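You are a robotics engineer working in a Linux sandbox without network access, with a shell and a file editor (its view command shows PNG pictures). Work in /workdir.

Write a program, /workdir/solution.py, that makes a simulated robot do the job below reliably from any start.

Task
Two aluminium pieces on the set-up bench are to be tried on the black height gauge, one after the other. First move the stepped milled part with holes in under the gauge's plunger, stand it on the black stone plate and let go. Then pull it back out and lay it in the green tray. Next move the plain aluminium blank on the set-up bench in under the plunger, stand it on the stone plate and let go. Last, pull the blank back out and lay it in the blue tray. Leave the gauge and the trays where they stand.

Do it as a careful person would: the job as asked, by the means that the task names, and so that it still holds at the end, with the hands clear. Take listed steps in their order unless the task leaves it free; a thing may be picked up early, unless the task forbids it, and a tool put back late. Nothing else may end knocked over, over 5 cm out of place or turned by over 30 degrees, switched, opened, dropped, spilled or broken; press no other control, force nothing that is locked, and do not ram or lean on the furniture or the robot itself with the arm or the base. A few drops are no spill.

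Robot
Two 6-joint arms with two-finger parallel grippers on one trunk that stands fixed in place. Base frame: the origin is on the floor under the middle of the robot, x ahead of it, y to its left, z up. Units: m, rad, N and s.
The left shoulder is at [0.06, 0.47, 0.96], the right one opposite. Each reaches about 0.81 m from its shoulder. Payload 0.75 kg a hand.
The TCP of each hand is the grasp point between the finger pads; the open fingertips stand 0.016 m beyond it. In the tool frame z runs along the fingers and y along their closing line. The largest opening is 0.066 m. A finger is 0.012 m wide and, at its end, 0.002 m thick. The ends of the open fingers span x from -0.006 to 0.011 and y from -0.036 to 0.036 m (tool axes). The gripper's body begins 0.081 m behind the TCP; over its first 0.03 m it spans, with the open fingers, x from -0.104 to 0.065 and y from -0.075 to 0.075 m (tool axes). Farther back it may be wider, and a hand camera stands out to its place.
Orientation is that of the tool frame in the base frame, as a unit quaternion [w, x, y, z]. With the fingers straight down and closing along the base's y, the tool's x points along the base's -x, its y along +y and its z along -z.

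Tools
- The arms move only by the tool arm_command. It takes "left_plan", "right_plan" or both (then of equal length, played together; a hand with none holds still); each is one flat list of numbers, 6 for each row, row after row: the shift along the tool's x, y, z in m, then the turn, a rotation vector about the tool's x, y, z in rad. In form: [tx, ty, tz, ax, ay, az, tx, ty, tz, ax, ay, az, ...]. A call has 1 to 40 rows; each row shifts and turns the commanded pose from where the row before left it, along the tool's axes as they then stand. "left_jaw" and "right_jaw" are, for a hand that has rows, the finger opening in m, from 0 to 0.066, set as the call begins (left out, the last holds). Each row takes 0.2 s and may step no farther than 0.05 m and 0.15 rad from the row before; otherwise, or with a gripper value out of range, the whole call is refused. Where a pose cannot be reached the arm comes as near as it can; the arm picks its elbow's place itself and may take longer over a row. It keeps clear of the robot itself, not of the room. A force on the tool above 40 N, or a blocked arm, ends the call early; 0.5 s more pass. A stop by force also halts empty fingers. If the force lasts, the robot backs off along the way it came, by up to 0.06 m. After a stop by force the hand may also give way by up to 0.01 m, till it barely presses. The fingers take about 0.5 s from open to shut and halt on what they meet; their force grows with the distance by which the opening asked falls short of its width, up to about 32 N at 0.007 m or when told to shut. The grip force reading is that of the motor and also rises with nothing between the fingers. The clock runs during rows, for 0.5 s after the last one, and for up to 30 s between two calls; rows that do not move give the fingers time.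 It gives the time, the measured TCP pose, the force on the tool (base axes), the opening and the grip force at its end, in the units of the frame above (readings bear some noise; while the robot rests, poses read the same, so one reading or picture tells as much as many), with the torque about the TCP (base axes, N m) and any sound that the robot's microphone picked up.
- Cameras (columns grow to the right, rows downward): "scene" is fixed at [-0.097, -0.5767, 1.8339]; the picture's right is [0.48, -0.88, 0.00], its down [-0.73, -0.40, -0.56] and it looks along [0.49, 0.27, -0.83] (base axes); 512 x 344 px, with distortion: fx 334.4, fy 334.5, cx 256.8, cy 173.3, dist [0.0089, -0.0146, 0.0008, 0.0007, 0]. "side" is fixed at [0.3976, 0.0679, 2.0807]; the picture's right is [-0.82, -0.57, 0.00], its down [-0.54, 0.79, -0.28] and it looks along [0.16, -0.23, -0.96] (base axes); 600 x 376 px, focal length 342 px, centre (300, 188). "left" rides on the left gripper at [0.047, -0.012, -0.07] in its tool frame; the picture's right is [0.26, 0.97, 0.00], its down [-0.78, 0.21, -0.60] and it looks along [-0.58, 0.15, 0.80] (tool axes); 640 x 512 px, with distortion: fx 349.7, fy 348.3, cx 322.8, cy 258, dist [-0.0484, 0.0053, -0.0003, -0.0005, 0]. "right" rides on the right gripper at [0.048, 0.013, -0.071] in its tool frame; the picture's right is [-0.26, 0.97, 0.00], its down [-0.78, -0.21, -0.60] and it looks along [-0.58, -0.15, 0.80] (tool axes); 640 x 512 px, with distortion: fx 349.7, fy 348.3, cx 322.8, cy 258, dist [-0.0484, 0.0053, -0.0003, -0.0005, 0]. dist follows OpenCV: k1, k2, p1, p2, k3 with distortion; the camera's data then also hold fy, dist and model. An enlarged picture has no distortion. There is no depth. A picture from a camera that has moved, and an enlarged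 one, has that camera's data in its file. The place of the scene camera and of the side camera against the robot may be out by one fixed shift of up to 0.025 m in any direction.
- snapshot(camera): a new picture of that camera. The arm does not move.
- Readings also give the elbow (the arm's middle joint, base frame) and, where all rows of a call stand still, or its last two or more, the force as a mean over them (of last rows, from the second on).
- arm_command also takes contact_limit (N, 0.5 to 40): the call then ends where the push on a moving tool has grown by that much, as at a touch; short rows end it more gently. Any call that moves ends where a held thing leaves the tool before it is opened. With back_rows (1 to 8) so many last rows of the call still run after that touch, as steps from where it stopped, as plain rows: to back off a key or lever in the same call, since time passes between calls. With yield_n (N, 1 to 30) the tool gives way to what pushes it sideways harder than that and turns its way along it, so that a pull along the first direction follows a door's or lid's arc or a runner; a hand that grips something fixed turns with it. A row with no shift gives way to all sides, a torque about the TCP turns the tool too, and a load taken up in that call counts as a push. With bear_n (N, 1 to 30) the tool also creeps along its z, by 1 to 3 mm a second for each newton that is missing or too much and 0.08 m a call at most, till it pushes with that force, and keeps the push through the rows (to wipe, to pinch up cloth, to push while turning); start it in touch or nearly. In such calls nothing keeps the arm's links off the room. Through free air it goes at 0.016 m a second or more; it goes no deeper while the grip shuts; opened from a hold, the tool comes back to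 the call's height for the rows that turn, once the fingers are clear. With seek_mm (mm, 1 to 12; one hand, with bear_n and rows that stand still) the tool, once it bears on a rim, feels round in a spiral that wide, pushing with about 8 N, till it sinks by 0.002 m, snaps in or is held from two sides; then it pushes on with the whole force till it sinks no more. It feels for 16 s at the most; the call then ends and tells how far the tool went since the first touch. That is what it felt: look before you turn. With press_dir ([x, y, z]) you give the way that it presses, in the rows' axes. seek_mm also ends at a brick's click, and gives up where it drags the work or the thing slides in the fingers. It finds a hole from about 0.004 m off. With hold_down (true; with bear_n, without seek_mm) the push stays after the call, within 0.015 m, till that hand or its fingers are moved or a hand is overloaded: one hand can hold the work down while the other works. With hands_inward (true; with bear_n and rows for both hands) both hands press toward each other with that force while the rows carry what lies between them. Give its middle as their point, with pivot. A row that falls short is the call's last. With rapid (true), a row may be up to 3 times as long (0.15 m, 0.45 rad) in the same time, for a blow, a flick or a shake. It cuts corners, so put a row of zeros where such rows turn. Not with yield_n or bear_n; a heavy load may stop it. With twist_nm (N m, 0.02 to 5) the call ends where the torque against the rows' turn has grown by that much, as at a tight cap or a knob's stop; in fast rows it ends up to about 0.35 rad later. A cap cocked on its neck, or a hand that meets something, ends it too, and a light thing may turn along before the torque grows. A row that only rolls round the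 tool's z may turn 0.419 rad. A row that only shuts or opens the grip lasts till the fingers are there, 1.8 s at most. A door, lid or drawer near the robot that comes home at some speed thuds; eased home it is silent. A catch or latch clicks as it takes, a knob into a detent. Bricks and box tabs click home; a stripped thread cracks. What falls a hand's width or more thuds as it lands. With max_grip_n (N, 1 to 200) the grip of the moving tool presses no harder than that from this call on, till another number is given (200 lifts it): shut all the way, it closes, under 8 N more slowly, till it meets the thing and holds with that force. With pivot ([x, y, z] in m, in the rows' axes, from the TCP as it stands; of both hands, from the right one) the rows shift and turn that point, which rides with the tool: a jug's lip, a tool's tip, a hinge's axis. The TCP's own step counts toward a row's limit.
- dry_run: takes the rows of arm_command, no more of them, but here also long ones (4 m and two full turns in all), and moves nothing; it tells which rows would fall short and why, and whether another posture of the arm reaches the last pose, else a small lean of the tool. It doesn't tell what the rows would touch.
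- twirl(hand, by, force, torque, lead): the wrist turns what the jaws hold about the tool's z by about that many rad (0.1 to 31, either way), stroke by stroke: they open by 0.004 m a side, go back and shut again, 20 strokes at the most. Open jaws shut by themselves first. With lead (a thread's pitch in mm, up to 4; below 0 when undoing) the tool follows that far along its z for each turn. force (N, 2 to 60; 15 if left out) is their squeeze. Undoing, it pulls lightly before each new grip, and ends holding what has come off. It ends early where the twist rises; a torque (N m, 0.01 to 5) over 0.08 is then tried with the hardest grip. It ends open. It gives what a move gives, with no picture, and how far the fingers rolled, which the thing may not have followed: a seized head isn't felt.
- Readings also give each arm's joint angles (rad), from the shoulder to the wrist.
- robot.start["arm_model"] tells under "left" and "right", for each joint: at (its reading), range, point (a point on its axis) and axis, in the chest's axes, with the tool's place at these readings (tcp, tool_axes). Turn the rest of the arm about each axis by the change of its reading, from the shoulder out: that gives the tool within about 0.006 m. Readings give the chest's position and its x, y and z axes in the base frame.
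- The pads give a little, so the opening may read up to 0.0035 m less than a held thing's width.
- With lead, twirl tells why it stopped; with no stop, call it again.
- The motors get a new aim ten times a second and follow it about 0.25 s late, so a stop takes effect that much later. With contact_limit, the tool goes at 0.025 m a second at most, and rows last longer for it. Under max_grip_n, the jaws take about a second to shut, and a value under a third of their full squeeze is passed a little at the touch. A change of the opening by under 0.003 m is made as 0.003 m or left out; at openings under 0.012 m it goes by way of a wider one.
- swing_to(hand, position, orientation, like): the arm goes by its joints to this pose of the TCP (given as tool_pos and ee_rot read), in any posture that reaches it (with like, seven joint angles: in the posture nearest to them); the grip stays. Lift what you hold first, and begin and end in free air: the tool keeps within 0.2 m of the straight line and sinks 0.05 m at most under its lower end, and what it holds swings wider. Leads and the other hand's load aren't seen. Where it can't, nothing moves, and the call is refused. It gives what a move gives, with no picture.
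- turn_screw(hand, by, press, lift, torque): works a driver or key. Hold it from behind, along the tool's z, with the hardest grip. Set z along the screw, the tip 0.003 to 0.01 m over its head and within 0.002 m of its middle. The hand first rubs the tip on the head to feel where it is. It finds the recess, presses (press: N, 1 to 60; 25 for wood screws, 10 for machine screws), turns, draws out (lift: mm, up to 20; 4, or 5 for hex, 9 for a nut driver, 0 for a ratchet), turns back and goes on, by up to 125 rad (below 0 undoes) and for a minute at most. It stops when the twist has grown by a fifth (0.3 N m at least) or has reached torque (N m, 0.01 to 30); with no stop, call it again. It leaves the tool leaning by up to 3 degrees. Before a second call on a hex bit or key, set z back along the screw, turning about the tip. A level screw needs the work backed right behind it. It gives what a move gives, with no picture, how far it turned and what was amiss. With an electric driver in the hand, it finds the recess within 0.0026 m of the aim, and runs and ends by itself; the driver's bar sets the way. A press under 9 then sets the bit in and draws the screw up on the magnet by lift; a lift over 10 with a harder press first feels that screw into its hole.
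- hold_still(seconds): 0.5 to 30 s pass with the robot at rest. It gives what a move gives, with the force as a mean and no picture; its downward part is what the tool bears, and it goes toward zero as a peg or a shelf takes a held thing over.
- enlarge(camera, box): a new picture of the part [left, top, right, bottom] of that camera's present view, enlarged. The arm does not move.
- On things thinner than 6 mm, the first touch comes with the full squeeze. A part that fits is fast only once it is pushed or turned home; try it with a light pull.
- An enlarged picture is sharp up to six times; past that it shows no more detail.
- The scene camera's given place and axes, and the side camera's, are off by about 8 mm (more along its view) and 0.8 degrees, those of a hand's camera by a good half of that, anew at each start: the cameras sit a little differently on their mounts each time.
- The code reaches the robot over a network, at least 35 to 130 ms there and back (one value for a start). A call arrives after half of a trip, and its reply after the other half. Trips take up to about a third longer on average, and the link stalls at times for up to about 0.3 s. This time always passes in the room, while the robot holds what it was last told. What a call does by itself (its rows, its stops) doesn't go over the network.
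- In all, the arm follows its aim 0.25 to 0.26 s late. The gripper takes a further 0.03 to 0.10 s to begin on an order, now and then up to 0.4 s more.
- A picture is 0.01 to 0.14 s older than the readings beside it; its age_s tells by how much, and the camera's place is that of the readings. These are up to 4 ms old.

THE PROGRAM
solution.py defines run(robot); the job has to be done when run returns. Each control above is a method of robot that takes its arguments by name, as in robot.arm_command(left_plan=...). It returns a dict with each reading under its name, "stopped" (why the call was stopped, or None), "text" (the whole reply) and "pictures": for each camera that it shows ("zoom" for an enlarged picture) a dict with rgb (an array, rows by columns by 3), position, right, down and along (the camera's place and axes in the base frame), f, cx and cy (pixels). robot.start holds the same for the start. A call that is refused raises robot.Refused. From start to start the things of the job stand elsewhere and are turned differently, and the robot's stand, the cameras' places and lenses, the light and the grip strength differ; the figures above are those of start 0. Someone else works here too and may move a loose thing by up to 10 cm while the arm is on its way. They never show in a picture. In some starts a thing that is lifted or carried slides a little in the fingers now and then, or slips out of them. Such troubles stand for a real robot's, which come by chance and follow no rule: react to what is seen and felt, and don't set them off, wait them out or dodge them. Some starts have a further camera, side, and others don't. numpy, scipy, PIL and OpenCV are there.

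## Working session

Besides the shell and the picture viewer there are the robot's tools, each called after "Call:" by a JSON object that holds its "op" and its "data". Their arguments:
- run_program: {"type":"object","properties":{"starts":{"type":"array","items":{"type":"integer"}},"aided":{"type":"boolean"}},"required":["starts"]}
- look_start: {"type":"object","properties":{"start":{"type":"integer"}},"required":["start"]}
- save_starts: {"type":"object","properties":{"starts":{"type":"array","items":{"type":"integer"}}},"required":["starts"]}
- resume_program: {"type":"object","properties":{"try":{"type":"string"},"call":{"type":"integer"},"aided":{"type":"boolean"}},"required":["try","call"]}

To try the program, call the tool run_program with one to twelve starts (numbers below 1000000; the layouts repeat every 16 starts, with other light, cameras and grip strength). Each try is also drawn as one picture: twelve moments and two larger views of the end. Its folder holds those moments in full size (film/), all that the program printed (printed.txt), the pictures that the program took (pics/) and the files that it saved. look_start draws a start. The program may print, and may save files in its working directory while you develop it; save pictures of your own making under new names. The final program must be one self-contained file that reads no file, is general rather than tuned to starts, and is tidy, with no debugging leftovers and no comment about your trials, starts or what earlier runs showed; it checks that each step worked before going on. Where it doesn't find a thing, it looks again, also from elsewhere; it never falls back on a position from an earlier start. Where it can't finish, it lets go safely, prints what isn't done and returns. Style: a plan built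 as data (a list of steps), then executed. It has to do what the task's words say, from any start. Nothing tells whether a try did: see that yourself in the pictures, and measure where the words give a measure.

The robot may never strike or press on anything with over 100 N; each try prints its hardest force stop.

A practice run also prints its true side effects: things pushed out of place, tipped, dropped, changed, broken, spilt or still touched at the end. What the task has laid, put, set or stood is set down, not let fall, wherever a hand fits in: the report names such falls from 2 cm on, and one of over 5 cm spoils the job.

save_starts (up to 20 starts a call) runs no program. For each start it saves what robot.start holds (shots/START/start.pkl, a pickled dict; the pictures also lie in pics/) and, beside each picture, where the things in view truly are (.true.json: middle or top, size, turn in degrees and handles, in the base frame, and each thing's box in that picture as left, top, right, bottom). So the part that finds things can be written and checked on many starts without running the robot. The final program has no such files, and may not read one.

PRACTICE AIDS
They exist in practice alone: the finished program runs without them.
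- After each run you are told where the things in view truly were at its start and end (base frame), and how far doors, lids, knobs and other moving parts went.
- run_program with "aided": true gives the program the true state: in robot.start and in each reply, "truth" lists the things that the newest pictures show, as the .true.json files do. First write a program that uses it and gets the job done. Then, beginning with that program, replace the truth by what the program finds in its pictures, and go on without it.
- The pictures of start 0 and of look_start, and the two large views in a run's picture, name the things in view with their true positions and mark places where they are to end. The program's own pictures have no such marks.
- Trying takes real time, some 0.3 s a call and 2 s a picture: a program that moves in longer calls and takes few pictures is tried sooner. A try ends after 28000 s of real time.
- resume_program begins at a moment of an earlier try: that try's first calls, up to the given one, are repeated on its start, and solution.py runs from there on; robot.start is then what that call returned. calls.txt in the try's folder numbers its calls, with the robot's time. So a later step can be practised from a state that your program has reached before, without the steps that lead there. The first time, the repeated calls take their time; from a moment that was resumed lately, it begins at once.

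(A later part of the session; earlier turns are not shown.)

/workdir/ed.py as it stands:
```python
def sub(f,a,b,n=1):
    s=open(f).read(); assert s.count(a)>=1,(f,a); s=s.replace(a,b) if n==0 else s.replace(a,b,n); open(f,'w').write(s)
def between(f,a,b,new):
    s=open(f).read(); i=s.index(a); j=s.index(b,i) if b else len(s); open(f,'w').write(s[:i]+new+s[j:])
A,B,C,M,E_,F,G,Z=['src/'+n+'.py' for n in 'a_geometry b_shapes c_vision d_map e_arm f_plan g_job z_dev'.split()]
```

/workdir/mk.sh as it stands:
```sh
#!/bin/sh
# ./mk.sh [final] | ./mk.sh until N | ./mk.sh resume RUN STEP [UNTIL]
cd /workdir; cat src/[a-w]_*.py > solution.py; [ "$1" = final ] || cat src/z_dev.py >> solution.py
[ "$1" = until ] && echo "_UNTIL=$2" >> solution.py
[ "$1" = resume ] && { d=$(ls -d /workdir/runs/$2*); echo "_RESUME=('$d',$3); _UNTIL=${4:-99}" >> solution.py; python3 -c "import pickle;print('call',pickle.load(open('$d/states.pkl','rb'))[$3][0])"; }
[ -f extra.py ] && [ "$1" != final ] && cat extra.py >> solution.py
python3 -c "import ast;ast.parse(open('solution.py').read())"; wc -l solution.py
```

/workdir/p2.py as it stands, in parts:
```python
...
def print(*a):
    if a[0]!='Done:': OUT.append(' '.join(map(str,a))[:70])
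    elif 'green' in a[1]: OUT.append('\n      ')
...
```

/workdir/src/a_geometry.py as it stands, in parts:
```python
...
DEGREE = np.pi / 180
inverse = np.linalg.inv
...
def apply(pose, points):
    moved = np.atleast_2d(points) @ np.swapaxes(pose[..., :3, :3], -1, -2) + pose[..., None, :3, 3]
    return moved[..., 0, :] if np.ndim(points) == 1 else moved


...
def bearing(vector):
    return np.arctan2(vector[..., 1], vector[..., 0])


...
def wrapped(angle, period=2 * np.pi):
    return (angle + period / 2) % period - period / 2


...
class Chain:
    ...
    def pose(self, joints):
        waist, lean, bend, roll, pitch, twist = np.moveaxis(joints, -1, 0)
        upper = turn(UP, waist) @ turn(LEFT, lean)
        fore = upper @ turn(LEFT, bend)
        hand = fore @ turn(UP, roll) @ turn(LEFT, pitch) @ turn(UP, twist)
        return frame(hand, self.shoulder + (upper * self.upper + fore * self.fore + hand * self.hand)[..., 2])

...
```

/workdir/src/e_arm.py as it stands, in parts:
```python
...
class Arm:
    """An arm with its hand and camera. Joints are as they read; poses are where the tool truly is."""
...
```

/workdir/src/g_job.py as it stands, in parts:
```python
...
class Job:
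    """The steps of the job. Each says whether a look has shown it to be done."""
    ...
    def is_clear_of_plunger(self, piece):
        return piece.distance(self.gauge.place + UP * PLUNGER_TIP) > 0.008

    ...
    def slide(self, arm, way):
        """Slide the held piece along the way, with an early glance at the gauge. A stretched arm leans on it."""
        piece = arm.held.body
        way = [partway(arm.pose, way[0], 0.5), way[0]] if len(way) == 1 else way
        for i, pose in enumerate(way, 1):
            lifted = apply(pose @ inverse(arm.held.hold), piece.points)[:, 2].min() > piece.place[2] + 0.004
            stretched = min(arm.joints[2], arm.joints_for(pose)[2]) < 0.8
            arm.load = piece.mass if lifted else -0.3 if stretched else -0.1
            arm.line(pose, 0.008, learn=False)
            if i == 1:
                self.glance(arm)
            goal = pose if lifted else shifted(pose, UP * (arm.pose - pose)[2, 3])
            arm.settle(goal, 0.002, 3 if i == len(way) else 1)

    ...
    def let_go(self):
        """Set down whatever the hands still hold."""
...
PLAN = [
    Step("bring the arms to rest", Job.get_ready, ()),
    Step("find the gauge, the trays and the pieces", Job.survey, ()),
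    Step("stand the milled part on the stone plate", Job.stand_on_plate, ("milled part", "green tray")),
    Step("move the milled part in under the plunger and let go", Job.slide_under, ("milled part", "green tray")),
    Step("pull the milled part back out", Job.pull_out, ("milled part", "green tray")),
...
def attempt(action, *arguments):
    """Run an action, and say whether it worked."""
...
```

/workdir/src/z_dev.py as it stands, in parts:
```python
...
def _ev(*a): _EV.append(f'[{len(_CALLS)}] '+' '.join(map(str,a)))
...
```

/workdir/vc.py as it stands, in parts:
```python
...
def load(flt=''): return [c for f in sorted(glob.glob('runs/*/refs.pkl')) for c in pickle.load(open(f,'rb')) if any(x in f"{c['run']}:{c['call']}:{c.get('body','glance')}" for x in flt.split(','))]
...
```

```bash
cd /workdir && python3 ev.py 028
```

```text
== 028_start48 layout 0 336 calls 998.0 s
  [24]m Cr c20 d45/45 h-7 b0 ga(-44,-34;53) | [47]m Wr c18 d36/36 h0 b16 ga(-4,-5;50) | [56]settle r 1 err 4,-5,0 bend 0.81 pitch 1.23 F 25,3,-8 | [60]settle r 1 err -6,10,-0 bend 1.00 pitch 1.06 F -15,0,5 | [62]settle r 1 err -9,16,0 bend 1.15 pitch 0.80 F -27,4,2 | [66]settle r 3 err -8,14,-0 bend 1.29 pitch 0.50 F -3,11,1 | [82]m Wr c38 d38/38 h0 b22 ga(-0,-0;15) | [92]settle r 1 err -2,5,-0 bend 1.04 pitch 1.06 F 7,11,0 | [96]settle r 1 err 4,-10,0 bend 1.16 pitch 0.85 F -13,-15,3 | [98]settle r 1 err 7,-17,0 bend 1.24 pitch 0.60 F -2,-14,6 | [102]settle r 3 err 6,-13,-0 bend 1.31 pitch 0.33 F 5,-12,1 | [117]m Wr c37 d38/38 h0 b22 ga(-0,-0;45) | [131]settle r 1 err 4,-3,0 bend 0.93 pitch 1.15 F -20,-7,4 | [133]settle r 1 err -6,9,-0 bend 1.04 pitch 0.98 F -14,-0,4 | [135]settle r 1 err -11,14,0 bend 1.17 pitch 0.72 F -28,1,3 | [139]settle r 3 err -9,12,-1 bend 1.28 pitch 0.43 F 12,20,-1 |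 [155]m Wr c38 d38/38 h0 b22 ga(-0,-0;15) | [170]settle r 1 err 2,-7,1 bend 1.14 pitch 0.86 F -7,-14,2 | OK:move | [190]m Sr c1 d18/18 h0 b16 ga(-44,-34;8) | [209]m Cr c18 d25/25 h0 b11 gr(-48,-47;33) | OK:lay | [235]b Cr c19 d40/40 h8 b0 ga(-44,-34;-15) | [263]b Wr c18 d38/38 h0 b22 ga(-6,-1;5) | [276]settle r 1 err 1,-3,-6 bend 0.99 pitch 1.12 F 14,9,-12 | OK:move | [305]b Sr c1 d31/31 h0 b5 ga(-44,-34;-15) | [324]b Cr c0 d40/40 h0 b0 bl(0,-0;-30) | OK:lay | OK:take
== 028_start50 layout 2 263 calls 744.7 s
  [31]m Cr c4 d45/45 h0 b0 ga(-44,-34;61) | [69]m Sr c3 d24/23 h0 b16 ga(-0,-0;70) | OK:move | [92]see l milled FAIL jump 0,0,0 est 3,-1;70 true -28,50;73 z0.890 tilt0 | [106]m Sl c1 d41/41 h-90 b0 ga(-44,38;75) | [126]m Cl c1 d45/45 h-90 b0 gr(-0,-0;-59) | OK:lay | [153]b Cr c1 d35/35 h0 b0 ga(-52,-34;15) | [154]STOP the held thing left the tool} [1.948] [1.948] | [166]b Cr c1 d35/35 h0 b0 ga(-52,-34;15) | [204]b Sr c1 d28/28 h0 b5 ga(-0,-0;20) | OK:move | [228]b Sr c1 d28/28 h0 b5 ga(-52,-34;15) | [250]b Cr c0 d40/40 h0 b0 bl(22,0;-15) | OK:lay | OK:take
== 028_start53 layout 5 247 calls 708.5 s
  [26]m Cr c2 d45/45 h0 b0 ga(-44,-34;83) | [59]see r milled FAIL jump 0,0,0 est -41,-34;84 true 7,46;82 z0.890 tilt0 plunger 0.0288 | [64]see r milled q0.53 jump -3,2,0 est 4,45;83 true 7,46;82 z0.890 tilt0 plunger 0.0308 | [71]m Sr c12 d26/26 h0 b22 ga(-0,-0;80) | OK:move | [98]m Sl c3 d28/28 h-90 b5 ga(-44,38;82) | [118]m Cl c1 d45/45 h-90 b0 gr(-0,0;-88) | OK:lay | [140]b Cr c1 d45/45 h0 b0 ga(-52,-34;14) | [183]b Sr c1 d26/26 h0 b0 ga(-0,-0;14) | OK:move | [210]b Sr c1 d26/26 h0 b0 ga(-52,-34;14) | [233]b Cr c0 d50/50 h0 b0 bl(0,0;-1) | OK:lay | OK:take
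== 028_start55 layout 7 330 calls 962.5 s
  [30]m Cr c34 d35/30 h90 b5 ga(-60,-51;-29) | [62]m Wl c20 d38/39 h0 b22 ga(-6,1;-14) | [70]settle l 1 err -3,-5,-0 bend 0.83 pitch 1.12 F 10,-20,0 | [73]settle l 1 err 5,10,-0 bend 1.00 pitch 0.92 F -10,15,5 | [75]settle l 1 err 8,17,0 bend 1.11 pitch 0.67 F -15,24,2 | [79]settle l 3 err 8,14,-0 bend 1.21 pitch 0.39 F -14,26,5 | [94]m Wl c24 d36/36 h0 b22 ga(-17,4;-14) | [103]settle l 1 err -3,-4,-0 bend 0.97 pitch 1.08 F 17,-23,-6 | [107]settle l 1 err 4,6,0 bend 1.11 pitch 0.89 F 11,-6,-5 | OK:move | [125]m Sl c1 d18/19 h0 b6 ga(-44,46;-14) | [146]m Cl c0 d45/45 h0 b0 gr(0,-0;30) | [149]STOP the held thing left the tool} [1.684] [1.684] | [163]m Cl c0 d45/45 h0 b0 gr(0,-0;30) | OK:lay | [185]STOP the force on the tool passed its limit at 40 N (the readings are from  [0.613] | [190]STOP the force on the tool passed its limit at 40 N (the readings are from  [0.602] | [195]b Sr c8 d38/38 h15 b0 bl(18,-228;-16) | [214]b Cr c24 d30/25 h0 b6 ga(-60,-51;30) | [256]b Sr c12 d16/16 h0 b33 ga(-10,-7;36) | OK:move | [286]b Sr c13 d16/16 h0 b33 ga(-60,-51;23) | [316]b Cl c8 d25/25 h-8 b6 bl(-45,49;-29) | OK:lay | OK:take
```

```bash
cd /workdir && sed -n '/^\[47\]/,/^\[175\]/p' runs/028_start48/ev.txt | grep -v "settle r 0" | cut -c1-170 | head -90; cat cl.py
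```

```text
[47]    jaw r 27 33.0
[49]   glance q0.78 jump 0,1,0 true -9,-49;51 z0.890 tilt0 est -10,-47,41
[50]     settle r 1 err -2,1,-1 bend 1.36 pitch 0.57 F 16,5,-5
[52]     settle r 1 err 0,-0,0 bend 1.20 pitch 0.56 F -2,-1,1
[54]     settle r 1 err 1,-3,0 bend 0.97 pitch 0.96 F 12,2,-7
[56]     settle r 1 err 4,-5,0 bend 0.81 pitch 1.23 F 25,3,-8
[58]     settle r 1 err 0,-1,-0 bend 0.91 pitch 1.21 F -15,-6,5
[60]     settle r 1 err -6,10,-0 bend 1.00 pitch 1.06 F -15,0,5
[62]     settle r 1 err -9,16,0 bend 1.15 pitch 0.80 F -27,4,2
[66]     settle r 3 err -8,14,-0 bend 1.29 pitch 0.50 F -3,11,1
[68]    jaw r 66 0.0
[72]   see r milled q0.73 jump 2,-2,-0 est -13,11;52 true -13,11;52 z0.890 tilt0 
[72] PLAN milled Wr c38 d38/38 h0 b22 ga(-0,-0;15)
[74]   see r milled q0.74 jump -0,0,-0 est -13,11;52 true -13,11;52 z0.890 tilt0 
[74] PLAN milled Wr c38 d38/38 h0 b22 ga(-0,-0;15)
[77]   see r milled q0.68 jump -0,-0,-0 est -14,11;52 true -13,11;52 z0.890 tilt0 
[80]     settle r 2 err 1,0,-0 bend 1.36 pitch 0.57 F 9,3,-5
[82]    jaw r 27 33.2
[87]   glance q0.83 jump -1,2,1 true -44,17;15 z0.890 tilt1 est -44,19,41
[90]     settle r 1 err 1,2,1 bend 1.13 pitch 0.75 F 11,12,-4
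[92]     settle r 1 err -2,5,-0 bend 1.04 pitch 1.06 F 7,11,0
[94]     settle r 1 err -2,3,0 bend 1.10 pitch 1.03 F -11,-7,5
[96]     settle r 1 err 4,-10,0 bend 1.16 pitch 0.85 F -13,-15,3
[98]     settle r 1 err 7,-17,0 bend 1.24 pitch 0.60 F -2,-14,6
[102]     settle r 3 err 6,-13,-0 bend 1.31 pitch 0.33 F 5,-12,1
[104]    jaw r 66 0.0
[108]   see r milled q0.74 jump -0,-0,-1 est 6,-17;13 true 6,-19;13 z0.890 tilt0 
[108] PLAN milled Wr c37 d38/38 h0 b22 ga(-0,-0;45)
[110]   see r milled q0.72 jump -0,-0,-0 est 6,-17;13 true 6,-19;13 z0.890 tilt0 
[110] PLAN milled Wr c37 d38/38 h0 b22 ga(-0,-0;45)
[113]   see r milled q0.68 jump 1,1,1 est 6,-17;13 true 6,-19;13 z0.890 tilt0 
[116]     settle r 1 err 0,-1,0 bend 1.31 pitch 0.34 F -6,-5,-1
[117]    jaw r 27 32.6
[122]   glance q0.66 jump 1,1,0 true -3,-45;46 z0.890 tilt1 est -4,-43,41
[123]     settle r 1 err 0,-0,-1 bend 1.37 pitch 0.49 F 16,7,-6
[125]     settle r 1 err -1,1,-0 bend 1.21 pitch 0.50 F 21,6,-5
[127]     settle r 1 err 2,-1,0 bend 1.01 pitch 0.89 F 20,4,-7
[129]     settle r 1 err 1,-4,0 bend 0.87 pitch 1.18 F 18,0,-6
[131]     settle r 1 err 4,-3,0 bend 0.93 pitch 1.15 F -20,-7,4
[133]     settle r 1 err -6,9,-0 bend 1.04 pitch 0.98 F -14,-0,4
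[135]     settle r 1 err -11,14,0 bend 1.17 pitch 0.72 F -28,1,3
[139]     settle r 3 err -9,12,-1 bend 1.28 pitch 0.43 F 12,20,-1
[141]    jaw r 66 0.0
[145]   see r milled q0.71 jump 4,-1,0 est -9,15;47 true -9,14;47 z0.890 tilt0 
[145] PLAN milled Wr c38 d38/38 h0 b22 ga(-0,-0;15)
[147]   see r milled q0.72 jump -0,-1,0 est -9,15;47 true -9,14;47 z0.890 tilt0 
[147] PLAN milled Wr c38 d38/38 h0 b22 ga(-0,-0;15)
[150]   see r milled q0.69 jump 0,0,-0 est -10,15;47 true -9,14;47 z0.890 tilt0 
[154]     settle r 2 err 0,0,1 bend 1.27 pitch 0.44 F -1,-3,-3
[155]    jaw r 27 33.1
[160]   glance q0.81 jump 0,0,1 true -45,19;15 z0.893 tilt1 est -46,21,44
[161]     settle r 1 err -2,-0,-2 bend 1.44 pitch 0.35 F -7,-6,-3
[164]     settle r 1 err -2,4,-0 bend 1.12 pitch 0.76 F 0,2,-2
[166]     settle r 1 err -0,3,0 bend 1.02 pitch 1.05 F 5,10,-0
[168]     settle r 1 err -1,4,0 bend 1.08 pitch 1.02 F -12,-10,2
[170]     settle r 1 err 2,-7,1 bend 1.14 pitch 0.86 F -7,-14,2
[172]     settle r 1 err -1,2,0 bend 1.22 pitch 0.59 F 1,-1,4
[176]     settle r 3 err -1,1,0 bend 1.30 pitch 0.33 F 17,10,-4
[178]    jaw r 66 0.0
[182]   see r milled q0.62 jump 2,-0,-1 est -1,0;15 true 0,-1;15 z0.890 tilt0 plunger 0.008
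[182] Done: move the milled part in under the plunger and let go
[182] PLAN milled Sr c1 d18/18 h0 b16 ga(-44,-34;8)
[184]   see r milled q0.63 jump 0,0,-0 est -1,1;15 true 0,-1;15 z0.890 tilt0 plunger 0.008
[184] PLAN milled Sr c1 d18/18 h0 b16 ga(-44,-34;8)
[187]   see r milled q0.66 jump 2,0,1 est -1,1;15 true 0,-1;15 z0.890 tilt0 plunger 0.008
[190]    jaw r 27 32.4
[192]   glance q0.76 jump 1,-0,0 true -22,-17;12 z0.890 tilt0 est -22,-16,40
[195]    jaw r 66 0.1
[199]   see r milled q0.70 jump 1,0,-1 est -46,-33;9 true -45,-35;9 z0.890 tilt0 
[199] Done: pull the milled part back out
[201]   see r green  q0.87 jump 0,1,-0   
[201] PLAN milled Cr c17 d25/25 h0 b11 gr(-48,-47;33)
[203]   see r milled q0.70 jump 1,0,-1 est -46,-33;9 true -45,-35;9 z0.890 tilt0 
[203] PLAN milled Cr c18 d25/25 h0 b11 gr(-48,-47;33)
[206]   see r milled q0.72 jump 2,1,1 est -46,-33;9 true -45,-35;9 z0.890 tilt0 
[209]    jaw r 27 33.0
[216]   glance none true -37,272;33 z0.885 tilt0 est -37,274,35
[218]     settle r 1 err -1,-0,0 bend 0.28 pitch 0.45 F 1,4,2
[220]    jaw r 66 0.1
[224]   see r milled q0.73 jump -2,0,0 est -34,271;32 true -34,271;33 z0.854 tilt0 
[224] Done: lay the milled part in the green tray
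[224] PLAN blank Cr c18 d40/40 h0 b0 ga(-44,-34;-15)
[227]   see r blank q0.76 jump 13,-22,-1 est -4,-540;-83 true 0,-534;-82 z0.850 tilt0 
[227] PLAN blank Cr c19 d40/40 h8 b0 ga(-44,-34;-15)
[230]     settle r 1 err 1,-2,3 bend 0.97 pitch 1.09 F 24,-1,-3
[231]   see r blank q0.94 jump 2,1,-1 est -5,-539;-82 true 0,-534;-82 z0.850 tilt0 
[234]     settle r 1 err 0,-0,-1 bend 0.91 pitch 1.04 F -1,-1,-7
[235]    jaw r 52 32.6
[238]     settle r 2 err 1,1,-0 bend 0.88 pitch 1.07 F -10,2,-1
[246]   glance q0.87 jump 2,2,2 true -45,-32;-20 z0.912 tilt1 est -42,-33,63
# cl.py RUN from to side : readings per call
import pickle,glob,sys,numpy as np
np.set_printoptions(precision=2,suppress=True,linewidth=200)
s,c=pickle.load(open(glob.glob(f'runs/{sys.argv[1]}*')[0]+'/calls.pkl','rb')); sd=sys.argv[4] if len(sys.argv)>4 else 'right'
for i in range(int(sys.argv[2])-1,int(sys.argv[3])):
    n,k,r=c[i]
    if sd+'_tool_pos' in r: print(i+1,n[:5],len(k.get(sd+'_plan',[]))//6,(np.array(r[sd+'_tool_pos'])*1e3).round().astype(int),'q',np.array(r[sd+'_joint angles'])[[0,1,3,4,5,6]],'F',np.round(r[sd+'_wrist_force']).astype(int),'T',r[sd+'_ft_torque'],'g',r[sd+'_finger_gap'],(r['stopped'] or '')[:18],r.get('sound',''))
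    else: print(i+1,n)
```

```bash
cd /workdir && python3 -c "
import pickle,glob
s,c=pickle.load(open(glob.glob('runs/022_start40*')[0]+'/calls.pkl','rb'))
for t in c[134][2]['truth']: print(t)
"; cat x.txt | head -60; cat src/x0.py | head -5; ls runs | tail -12
```

```text
{'name': 'milled part', 'centre': [0.591, 0.263, 0.882], 'size': [0.05, 0.08, 0.038], 'yaw': -164.0, 'tilt': 137, 'foot_top_z': [0.841, 0.923]}
{'name': 'gauge plate', 'top': [0.647, 0.075, 0.89], 'size': [0.09, 0.11], 'yaw': -90.0}
{'name': 'green parts tray', 'top': [0.639, 0.421, 0.854], 'size': [0.234, 0.214], 'yaw': 103.0}
{'name': 'aluminium blank', 'centre': [0.636, -0.46, 0.87], 'size': [0.05, 0.08, 0.04], 'yaw': 66.0, 'tilt': 0, 'foot_top_z': [0.85, 0.89]}
{'name': 'blue blank tray', 'top': [0.668, -0.15, 0.854], 'size': [0.234, 0.214], 'yaw': -90.0}
{'name': 'height gauge', 'centre': [0.647, 0.11, 0.995], 'size': [0.2, 0.15, 0.29], 'yaw': -90.0, 'tilt': 0, 'foot_top_z': [0.85, 1.14]}
{'name': 'green parts tray', 'centre': [0.639, 0.421, 0.861], 'size': [0.25, 0.23, 0.022], 'yaw': 103.0, 'tilt': 0, 'foot_top_z': [0.85, 0.872]}
{'name': 'gauge plunger', 'centre': [0.647, 0.075, 1.081], 'handles': [[0.647, 0.075, 1.136]], 'moves': 'slides', 'axis': [0.0, 0.0, 1.0], 'now': -0.0, 'shut_open': [0.0, 0.07]}
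{'name': 'gauge data button', 'centre': [0.647, 0.058, 1.044], 'handles': [[0.647, 0.055, 1.044]], 'moves': 'slides', 'axis': [0.0, 1.0, 0.0], 'now': -0.0, 'shut_open': [0.0, 0.002]}
{'name': 'start button', 'centre': [-0.025, -0.648, 1.105], 'handles': [[-0.025, -0.642, 1.105]], 'moves': 'slides', 'axis': [0.0, -1.0, 0.0], 'now': -0.0, 'shut_open': [0.0, 0.004]}
    q0=S['q'].copy()
    go('up',q0+V(-.07,-.02,p=-.01),q0+V(-.15,-.05,p=.1),q0+V(-.3,-.08,p=.3))
    w=W
    for r in RS:
        q=ch.joints(tool_pose(ch.shoulder*(1,1,0)+level(w)*r+UP*.95,w,32*DEGREE))
        a=S['qc'].copy(); b=q+V(-.016,-.018,p=0)
        go('to r%.2f T%.1f'%(r,5.5*np.sin(q[1])+(11.3+9.8*MASS)*r),*[a+(b-a)*k for k in (.1,.25,.4,.55,.7,.85,.95,1,1)])
        go('  lift',q+V(-.06,-.02,p=0),q+V(-.09,-.025,p=0),q+V(-.105,-.03,p=0),q+V(-.105,-.03,p=0))
import numpy as np, pickle, cv2
from scipy.spatial.transform import Rotation as Rot
np.set_printoptions(precision=4,suppress=True)
def pose(r,h):
    q=r[h+'_ee_rot']; return np.array(r[h+'_tool_pos']), Rot.from_quat([q[1],q[2],q[3],q[0]])
022_start38
022_start40
022_start43
023_start33
024_start33
025_start33
026_start33
027_start33
028_start48
028_start50
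028_start53
028_start55
```

```bash
cd /workdir && cat > extra.py <<'EOF'

def _probe(J,arm,tag):
    arm.robot.snapshot(camera=arm.side)
    p=arm.held.body; t=_TRUTH[{'blank':'aluminium blank'}.get(p.name,p.name)]; g=np.array(_TRUTH['gauge plate']['top'])
    est=arm.pose@inverse(arm.held.hold); y=est[:3,1]*J._sgn; y[2]=0; y/=np.linalg.norm(y)
    ridge=apply(est,(0,J._sgn*p.width/2,p.height)); le=np.degrees(np.arcsin(est[:3,2]@y))
    lt=np.sign(le)*t['tilt']*DEGREE; c=(np.array(t['centre'])-g)@y
    bt=c+p.width/2*np.cos(lt)+p.height/2*np.sin(lt)
    _ev('PROBE',tag,'est lean %.0f bey %.1f z %.1f'%(le,1e3*(ridge-J.gauge.place)@y,1e3*(apply(est,p.points)[:,2].min()-.89)),'| true lean %.0f bey %.1f z %.0f yaw %.0f/%.0f rise %.1f'%(lt/DEGREE,1e3*bt,1e3*(t['centre'][2]-.89-.019*np.cos(lt)-.025*abs(np.sin(lt))),wrapped(t['yaw']+90,180),np.degrees(wrapped(bearing(est[:,0]),np.pi)),1e3*_TRUTH['gauge plunger']['now']))
_sl=Job.slide
def _slide(J,arm,way):
    if len(way)==1: return _sl(J,arm,way)
    first=way[1]@inverse(arm.held.hold); J._sgn=np.sign(apply(inverse(first),J.gauge.place)[1]); old=Arm.settle; n=[0]
    def st(a,*x,**k):
        old(a,*x,**k); n[0]+=1
        if n[0]>2: _probe(J,a,n[0])
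    Arm.settle=st
    try: _sl(J,arm,way)
    finally: Arm.settle=old
Job.slide=_slide
TABLES=[[(0, -12, 0), (-30, -16, 0), (-60, -20, 0), (-60, -3, 0), (-42, 5, 0), (-20, 11, 0)]]*2+\
 [[(0, -12, 0), (-30, -16, 0), (-62, -20, 0), (-62, -3, 0), (-62, 3, 0), (-50, 7, 0), (-25, 12, 0)]]*2
def _exp(J,piece,tray):
    for tb in TABLES:
        piece.tipping=tb; _ev('TABLE',tb)
        _ev('RESULT',attempt(J.slide_under,piece,tray)); J.let_go()
        if J.is_clear_of_plunger(piece): pass
        attempt(J.pull_out,piece,tray)
    raise SystemExit
PLAN[3]=PLAN[3]._replace(action=_exp)
EOF
./mk.sh resume 028_start48 3
```

```text
call 38
1783 solution.py
```

Call:
{"op": "resume_program", "data": {"try": "028_start48", "call": 38, "aided": true}}

```text
start 48: the program ran to its end; ended at 670 s after 239 calls; force stops 0; side effects: none; picture: runs/029_start48/film.png
truly, at the start (base frame, m): milled part middle [0.622, -0.45, 0.873], turned 180.0 degrees; gauge plate top [0.632, -0.175, 0.89], turned -90.0 degrees; green parts tray top [0.647, 0.144, 0.854], turned -177.0 degrees; aluminium blank middle [0.635, -0.707, 0.87], turned 8.0 degrees; blue blank tray top [0.652, -0.4, 0.854], turned -90.0 degrees; gauge plunger middle [0.632, -0.175, 1.081], slid to -0.0 (shut 0.0, open 0.07); blue blank tray middle [0.652, -0.4, 0.861], turned -90.0 degrees; height gauge middle [0.632, -0.14, 0.995], turned -90.0 degrees
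truly, at the end (base frame, m): milled part middle [0.592, -0.207, 0.909], turned 143.0 degrees; gauge plate top [0.632, -0.175, 0.89], turned -90.0 degrees; green parts tray top [0.647, 0.144, 0.854], turned -177.0 degrees; aluminium blank middle [0.635, -0.707, 0.87], turned 8.0 degrees; blue blank tray top [0.652, -0.4, 0.854], turned -90.0 degrees; gauge data button middle [0.632, -0.193, 1.044], slid to -0.0 (shut 0.0, open 0.002); gauge plunger middle [0.632, -0.175, 1.081], slid to -0.0 (shut 0.0, open 0.07); height gauge middle [0.632, -0.14, 0.995], turned -90.0 degrees; blue blank tray middle [0.652, -0.4, 0.861], turned -90.0 degrees; green parts tray middle [0.647, 0.144, 0.861], turned -177.0 degrees
truly, parts that move: gauge plunger slides from 0 (shut) to 70 (open) mm: -0 at the start, -0 to 23.5 on the way, -0 at the end; bench vise right jaw slides from 0 (shut) to 6 (open) mm: 0 at the start, 0 to 0 on the way, 0 at the end; bench vise left jaw slides from 0 (shut) to 6 (open) mm: 0 at the start, 0 to 0 on the way, 0 at the end; bench vise lever turns from -35 (shut) to 35 (open) degrees: 35 at the start, 35 to 35 on the way, 35 at the end; gauge data button slides from 0 (shut) to 2 (open) mm: -0 at the start, -0 to -0 on the way, -0 at the end; parts scale tare button slides from 0 (shut) to 2 (open) mm: -0 at the start, -0 to -0 on the way, -0 at the end
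```

```bash
cd /workdir && grep -E "PROBE|RESULT|TABLE|Setback|Trace" runs/029_start48/ev.txt | cut -c1-150; grep -E "jaw r 2" -B4 runs/029_start48/ev.txt | grep PLAN | cut -c1-80
```

```text
[38] TABLE [(0, -12, 0), (-30, -16, 0), (-60, -20, 0), (-60, -3, 0), (-42, 5, 0), (-20, 11, 0)]
[55] PROBE 3 est lean -30 bey -16.7 z 0.5 | true lean -30 bey -17.3 z 0 yaw 50/50 rise 0.0
[58] PROBE 4 est lean -60 bey -23.6 z 1.7 | true lean -60 bey -24.2 z -0 yaw 49/50 rise 12.5
[61] PROBE 5 est lean -60 bey -6.1 z 1.4 | true lean -60 bey -6.1 z -0 yaw 50/50 rise 22.5
[64] PROBE 6 est lean -42 bey 12.1 z 0.7 | true lean -42 bey 11.1 z 0 yaw 51/51 rise 15.9
[67] PROBE 7 est lean -21 bey 7.0 z -0.1 | true lean -20 bey 5.9 z 1 yaw 50/50 rise 17.6
[71] PROBE 8 est lean -0 bey 12.2 z -0.8 | true lean -0 bey 11.2 z 0 yaw 50/50 rise 8.0
[77] RESULT True
[95] TABLE [(0, -12, 0), (-30, -16, 0), (-60, -20, 0), (-60, -3, 0), (-42, 5, 0), (-20, 11, 0)]
[112] PROBE 3 est lean -29 bey -16.6 z 1.8 | true lean -29 bey -18.0 z 0 yaw 50/51 rise -0.0
[115] PROBE 4 est lean -59 bey -25.5 z 2.4 | true lean -59 bey -25.3 z -0 yaw 49/50 rise 11.2
[118] PROBE 5 est lean -61 bey -4.9 z 2.5 | true lean -60 bey -5.3 z -0 yaw 49/50 rise 23.2
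[121] PROBE 6 est lean -42 bey 12.5 z 2.1 | true lean -42 bey 11.2 z 0 yaw 51/51 rise 15.6
[124] PROBE 7 est lean -20 bey 13.3 z 1.6 | true lean -20 bey 11.8 z 1 yaw 50/50 rise 15.6
[128] PROBE 8 est lean 0 bey 15.5 z 0.3 | true lean 0 bey 14.0 z 0 yaw 50/50 rise 8.0
[134] RESULT True
[153] TABLE [(0, -12, 0), (-30, -16, 0), (-62, -20, 0), (-62, -3, 0), (-62, 3, 0), (-50, 7, 0), (-25, 12, 0)]
[169] PROBE 3 est lean -29 bey -20.3 z 0.3 | true lean -29 bey -21.0 z 0 yaw 45/45 rise -0.0
[172] PROBE 4 est lean -61 bey -26.0 z 0.3 | true lean -61 bey -26.8 z -0 yaw 45/45 rise 11.3
[174] PROBE 5 est lean -62 bey -3.9 z 0.1 | true lean -62 bey -4.7 z 0 yaw 43/44 rise 23.4
[177] PROBE 6 est lean -62 bey 12.3 z 0.2 | true lean -63 bey 11.4 z 0 yaw 45/46 rise 4.4
[180] PROBE 7 est lean -50 bey 21.2 z -0.2 | true lean -51 bey 20.3 z -0 yaw 47/46 rise -0.0
[183] PROBE 8 est lean -25 bey 27.5 z 0.3 | true lean -25 bey 27.4 z 0 yaw 48/47 rise -0.0
[188] PROBE 9 est lean 0 bey 29.4 z -0.7 | true lean 1 bey 30.0 z -0 yaw 48/47 rise -0.0
[194] RESULT False
[216] TABLE [(0, -12, 0), (-30, -16, 0), (-62, -20, 0), (-62, -3, 0), (-62, 3, 0), (-50, 7, 0), (-25, 12, 0)]
[232] PROBE 3 est lean -29 bey -18.0 z 0.4 | true lean -29 bey -18.9 z 0 yaw 45/45 rise -0.0
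[235] PROBE 4 est lean -61 bey -25.4 z 0.5 | true lean -61 bey -26.9 z -0 yaw 44/45 rise 11.5
[238] PROBE 5 est lean -61 bey -3.3 z 0.4 | true lean -61 bey -4.2 z -0 yaw 44/45 rise 23.5
[241] PROBE 6 est lean -63 bey 9.6 z 0.6 | true lean -62 bey 8.9 z 0 yaw 44/46 rise 10.1
[244] PROBE 7 est lean -50 bey 21.3 z 0.4 | true lean -50 bey 20.7 z 1 yaw 47/47 rise -0.0
[247] PROBE 8 est lean -25 bey 28.2 z -0.2 | true lean -25 bey 27.5 z 0 yaw 48/47 rise -0.0
[252] PROBE 9 est lean -0 bey 30.1 z -1.3 | true lean -0 bey 29.6 z 0 yaw 48/47 rise -0.0
[258] RESULT False
```

```bash
cd /workdir && python3 - <<'EOF'
from ed import *
between('extra.py','TABLES=','def _exp','''TABLES=[[(0, -12, 0), (-30, -16, 0), (-60, -20, 0), (-60, -3, 0), (-56, -2, 7), (-42, 2, 7), (-22, 9, 6)]]*2+\\
 [[(0, -12, 0), (-30, -16, 0), (-60, -18, 7), (-60, -3, 7), (-45, 2, 7), (-24, 8, 7)]]*3
''')
sub(G,'''            arm.load = piece.mass if lifted else -0.3 if stretched else -0.1
''','''            arm.bias *= lifted == (arm.load > 0)
            arm.load = piece.mass if lifted else -0.3 if stretched else -0.1
''')
EOF
./mk.sh resume 028_start48 3
```

```text
call 38
1784 solution.py
```

Call:
{"op": "resume_program", "data": {"try": "028_start48", "call": 38, "aided": true}}

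```text
start 48: the program ran to its end; ended at 827 s after 304 calls; force stops 0; side effects: none; picture: runs/030_start48/film.png
truly, at the start (base frame, m): milled part middle [0.622, -0.45, 0.873], turned 180.0 degrees; gauge plate top [0.632, -0.175, 0.89], turned -90.0 degrees; green parts tray top [0.647, 0.144, 0.854], turned -177.0 degrees; aluminium blank middle [0.635, -0.707, 0.87], turned 8.0 degrees; blue blank tray top [0.652, -0.4, 0.854], turned -90.0 degrees; gauge plunger middle [0.632, -0.175, 1.081], slid to -0.0 (shut 0.0, open 0.07); blue blank tray middle [0.652, -0.4, 0.861], turned -90.0 degrees; height gauge middle [0.632, -0.14, 0.995], turned -90.0 degrees
truly, at the end (base frame, m): milled part middle [0.589, -0.21, 0.909], turned 142.0 degrees; gauge plate top [0.632, -0.175, 0.89], turned -90.0 degrees; green parts tray top [0.647, 0.144, 0.854], turned -177.0 degrees; aluminium blank middle [0.635, -0.707, 0.87], turned 8.0 degrees; blue blank tray top [0.652, -0.4, 0.854], turned -90.0 degrees; gauge data button middle [0.632, -0.193, 1.044], slid to -0.0 (shut 0.0, open 0.002); gauge plunger middle [0.632, -0.175, 1.081], slid to -0.0 (shut 0.0, open 0.07); height gauge middle [0.632, -0.14, 0.995], turned -90.0 degrees; blue blank tray middle [0.652, -0.4, 0.861], turned -90.0 degrees
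truly, parts that move: gauge plunger slides from 0 (shut) to 70 (open) mm: -0 at the start, -0 to 29.8 on the way, -0 at the end; gauge data button slides from 0 (shut) to 2 (open) mm: -0 at the start, -0 to -0 on the way, -0 at the end; parts scale tare button slides from 0 (shut) to 2 (open) mm: -0 at the start, -0 to -0 on the way, -0 at the end
```

```bash
cd /workdir && grep -E "PROBE|RESULT|TABLE|Setback|Trace" runs/030_start48/ev.txt | cut -c1-130
```

```text
[38] TABLE [(0, -12, 0), (-30, -16, 0), (-60, -20, 0), (-60, -3, 0), (-56, -2, 7), (-42, 2, 7), (-22, 9, 6)]
[55] PROBE 3 est lean -29 bey -17.2 z 0.1 | true lean -29 bey -18.2 z 0 yaw 50/51 rise -0.0
[58] PROBE 4 est lean -60 bey -24.7 z 1.2 | true lean -60 bey -25.9 z -0 yaw 49/49 rise 11.4
[61] PROBE 5 est lean -61 bey -6.9 z 1.0 | true lean -61 bey -7.9 z -0 yaw 50/50 rise 21.8
[64] PROBE 6 est lean -55 bey -7.0 z 2.5 | true lean -55 bey -7.7 z 2 yaw 48/50 rise 23.8
[67] PROBE 7 est lean -43 bey -4.2 z 6.8 | true lean -42 bey -5.2 z 6 yaw 49/50 rise 29.8
[70] PROBE 8 est lean -23 bey 15.3 z 5.5 | true lean -23 bey 13.9 z 6 yaw 51/51 rise 20.8
[74] PROBE 9 est lean -0 bey 12.9 z -0.8 | true lean -0 bey 11.8 z 0 yaw 50/50 rise 8.2
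[80] RESULT True
[101] TABLE [(0, -12, 0), (-30, -16, 0), (-60, -20, 0), (-60, -3, 0), (-56, -2, 7), (-42, 2, 7), (-22, 9, 6)]
[117] PROBE 3 est lean -30 bey -16.0 z 0.7 | true lean -29 bey -18.2 z 0 yaw 51/50 rise -0.0
[120] PROBE 4 est lean -60 bey -25.6 z 1.9 | true lean -60 bey -27.2 z -0 yaw 50/50 rise 10.8
[123] PROBE 5 est lean -60 bey -4.2 z 2.2 | true lean -60 bey -5.7 z -0 yaw 51/50 rise 23.1
[126] PROBE 6 est lean -55 bey -5.0 z 5.8 | true lean -55 bey -6.2 z 5 yaw 50/50 rise 27.2
[129] PROBE 7 est lean -42 bey -4.0 z 2.2 | true lean -42 bey -5.9 z 1 yaw 49/49 rise 24.5
[132] PROBE 8 est lean -23 bey 15.1 z 6.4 | true lean -23 bey 12.5 z 7 yaw 51/51 rise 21.8
[136] PROBE 9 est lean -0 bey 16.2 z -1.1 | true lean -0 bey 14.1 z 0 yaw 50/50 rise 8.0
[142] RESULT True
[161] TABLE [(0, -12, 0), (-30, -16, 0), (-60, -18, 7), (-60, -3, 7), (-45, 2, 7), (-24, 8, 7)]
[177] PROBE 3 est lean -29 bey -16.9 z 0.5 | true lean -29 bey -19.1 z 0 yaw 50/50 rise -0.0
[180] PROBE 4 est lean -59 bey -20.7 z 5.7 | true lean -59 bey -22.8 z 4 yaw 49/50 rise 16.8
[183] PROBE 5 est lean -60 bey -4.2 z 4.4 | true lean -60 bey -6.0 z 3 yaw 49/50 rise 25.4
[186] PROBE 6 est lean -45 bey 10.2 z 6.5 | true lean -45 bey 8.2 z 5 yaw 51/51 rise 23.9
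[189] PROBE 7 est lean -24 bey 7.9 z 10.3 | true lean -24 bey 5.6 z 10 yaw 50/50 rise 29.3
[193] PROBE 8 est lean 0 bey 15.8 z -0.7 | true lean 0 bey 13.3 z 0 yaw 50/50 rise 8.1
[199] RESULT True
[221] TABLE [(0, -12, 0), (-30, -16, 0), (-60, -18, 7), (-60, -3, 7), (-45, 2, 7), (-24, 8, 7)]
[237] PROBE 3 est lean -30 bey -18.7 z 0.2 | true lean -30 bey -20.2 z 0 yaw 49/50 rise -0.0
[240] PROBE 4 est lean -60 bey -21.4 z 5.2 | true lean -59 bey -22.0 z 4 yaw 49/50 rise 17.1
[243] PROBE 5 est lean -61 bey -7.1 z 4.8 | true lean -60 bey -8.2 z 4 yaw 47/50 rise 25.0
[246] PROBE 6 est lean -45 bey 10.7 z 9.0 | true lean -45 bey 9.2 z 9 yaw 51/52 rise 25.6
[249] PROBE 7 est lean -25 bey 6.8 z 6.1 | true lean -24 bey 4.9 z 6 yaw 49/50 rise 25.7
[254] PROBE 8 est lean -0 bey 13.9 z -1.1 | true lean -0 bey 12.6 z 0 yaw 50/50 rise 8.2
[260] RESULT True
[279] TABLE [(0, -12, 0), (-30, -16, 0), (-60, -18, 7), (-60, -3, 7), (-45, 2, 7), (-24, 8, 7)]
[297] PROBE 3 est lean -29 bey -19.5 z 0.3 | true lean -29 bey -21.0 z 0 yaw 50/50 rise -0.0
[300] PROBE 4 est lean -60 bey -21.4 z 1.5 | true lean -60 bey -22.4 z 1 yaw 48/50 rise 14.1
[303] PROBE 5 est lean -60 bey -5.4 z 4.3 | true lean -60 bey -6.1 z 3 yaw 49/50 rise 25.8
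[306] PROBE 6 est lean -45 bey 10.7 z 7.6 | true lean -45 bey 10.5 z 7 yaw 51/51 rise 23.2
[309] PROBE 7 est lean -24 bey 6.0 z 6.5 | true lean -24 bey 4.9 z 6 yaw 50/50 rise 25.7
[314] PROBE 8 est lean -0 bey 14.7 z -0.7 | true lean -0 bey 14.0 z 0 yaw 50/50 rise 8.0
[320] RESULT True
```

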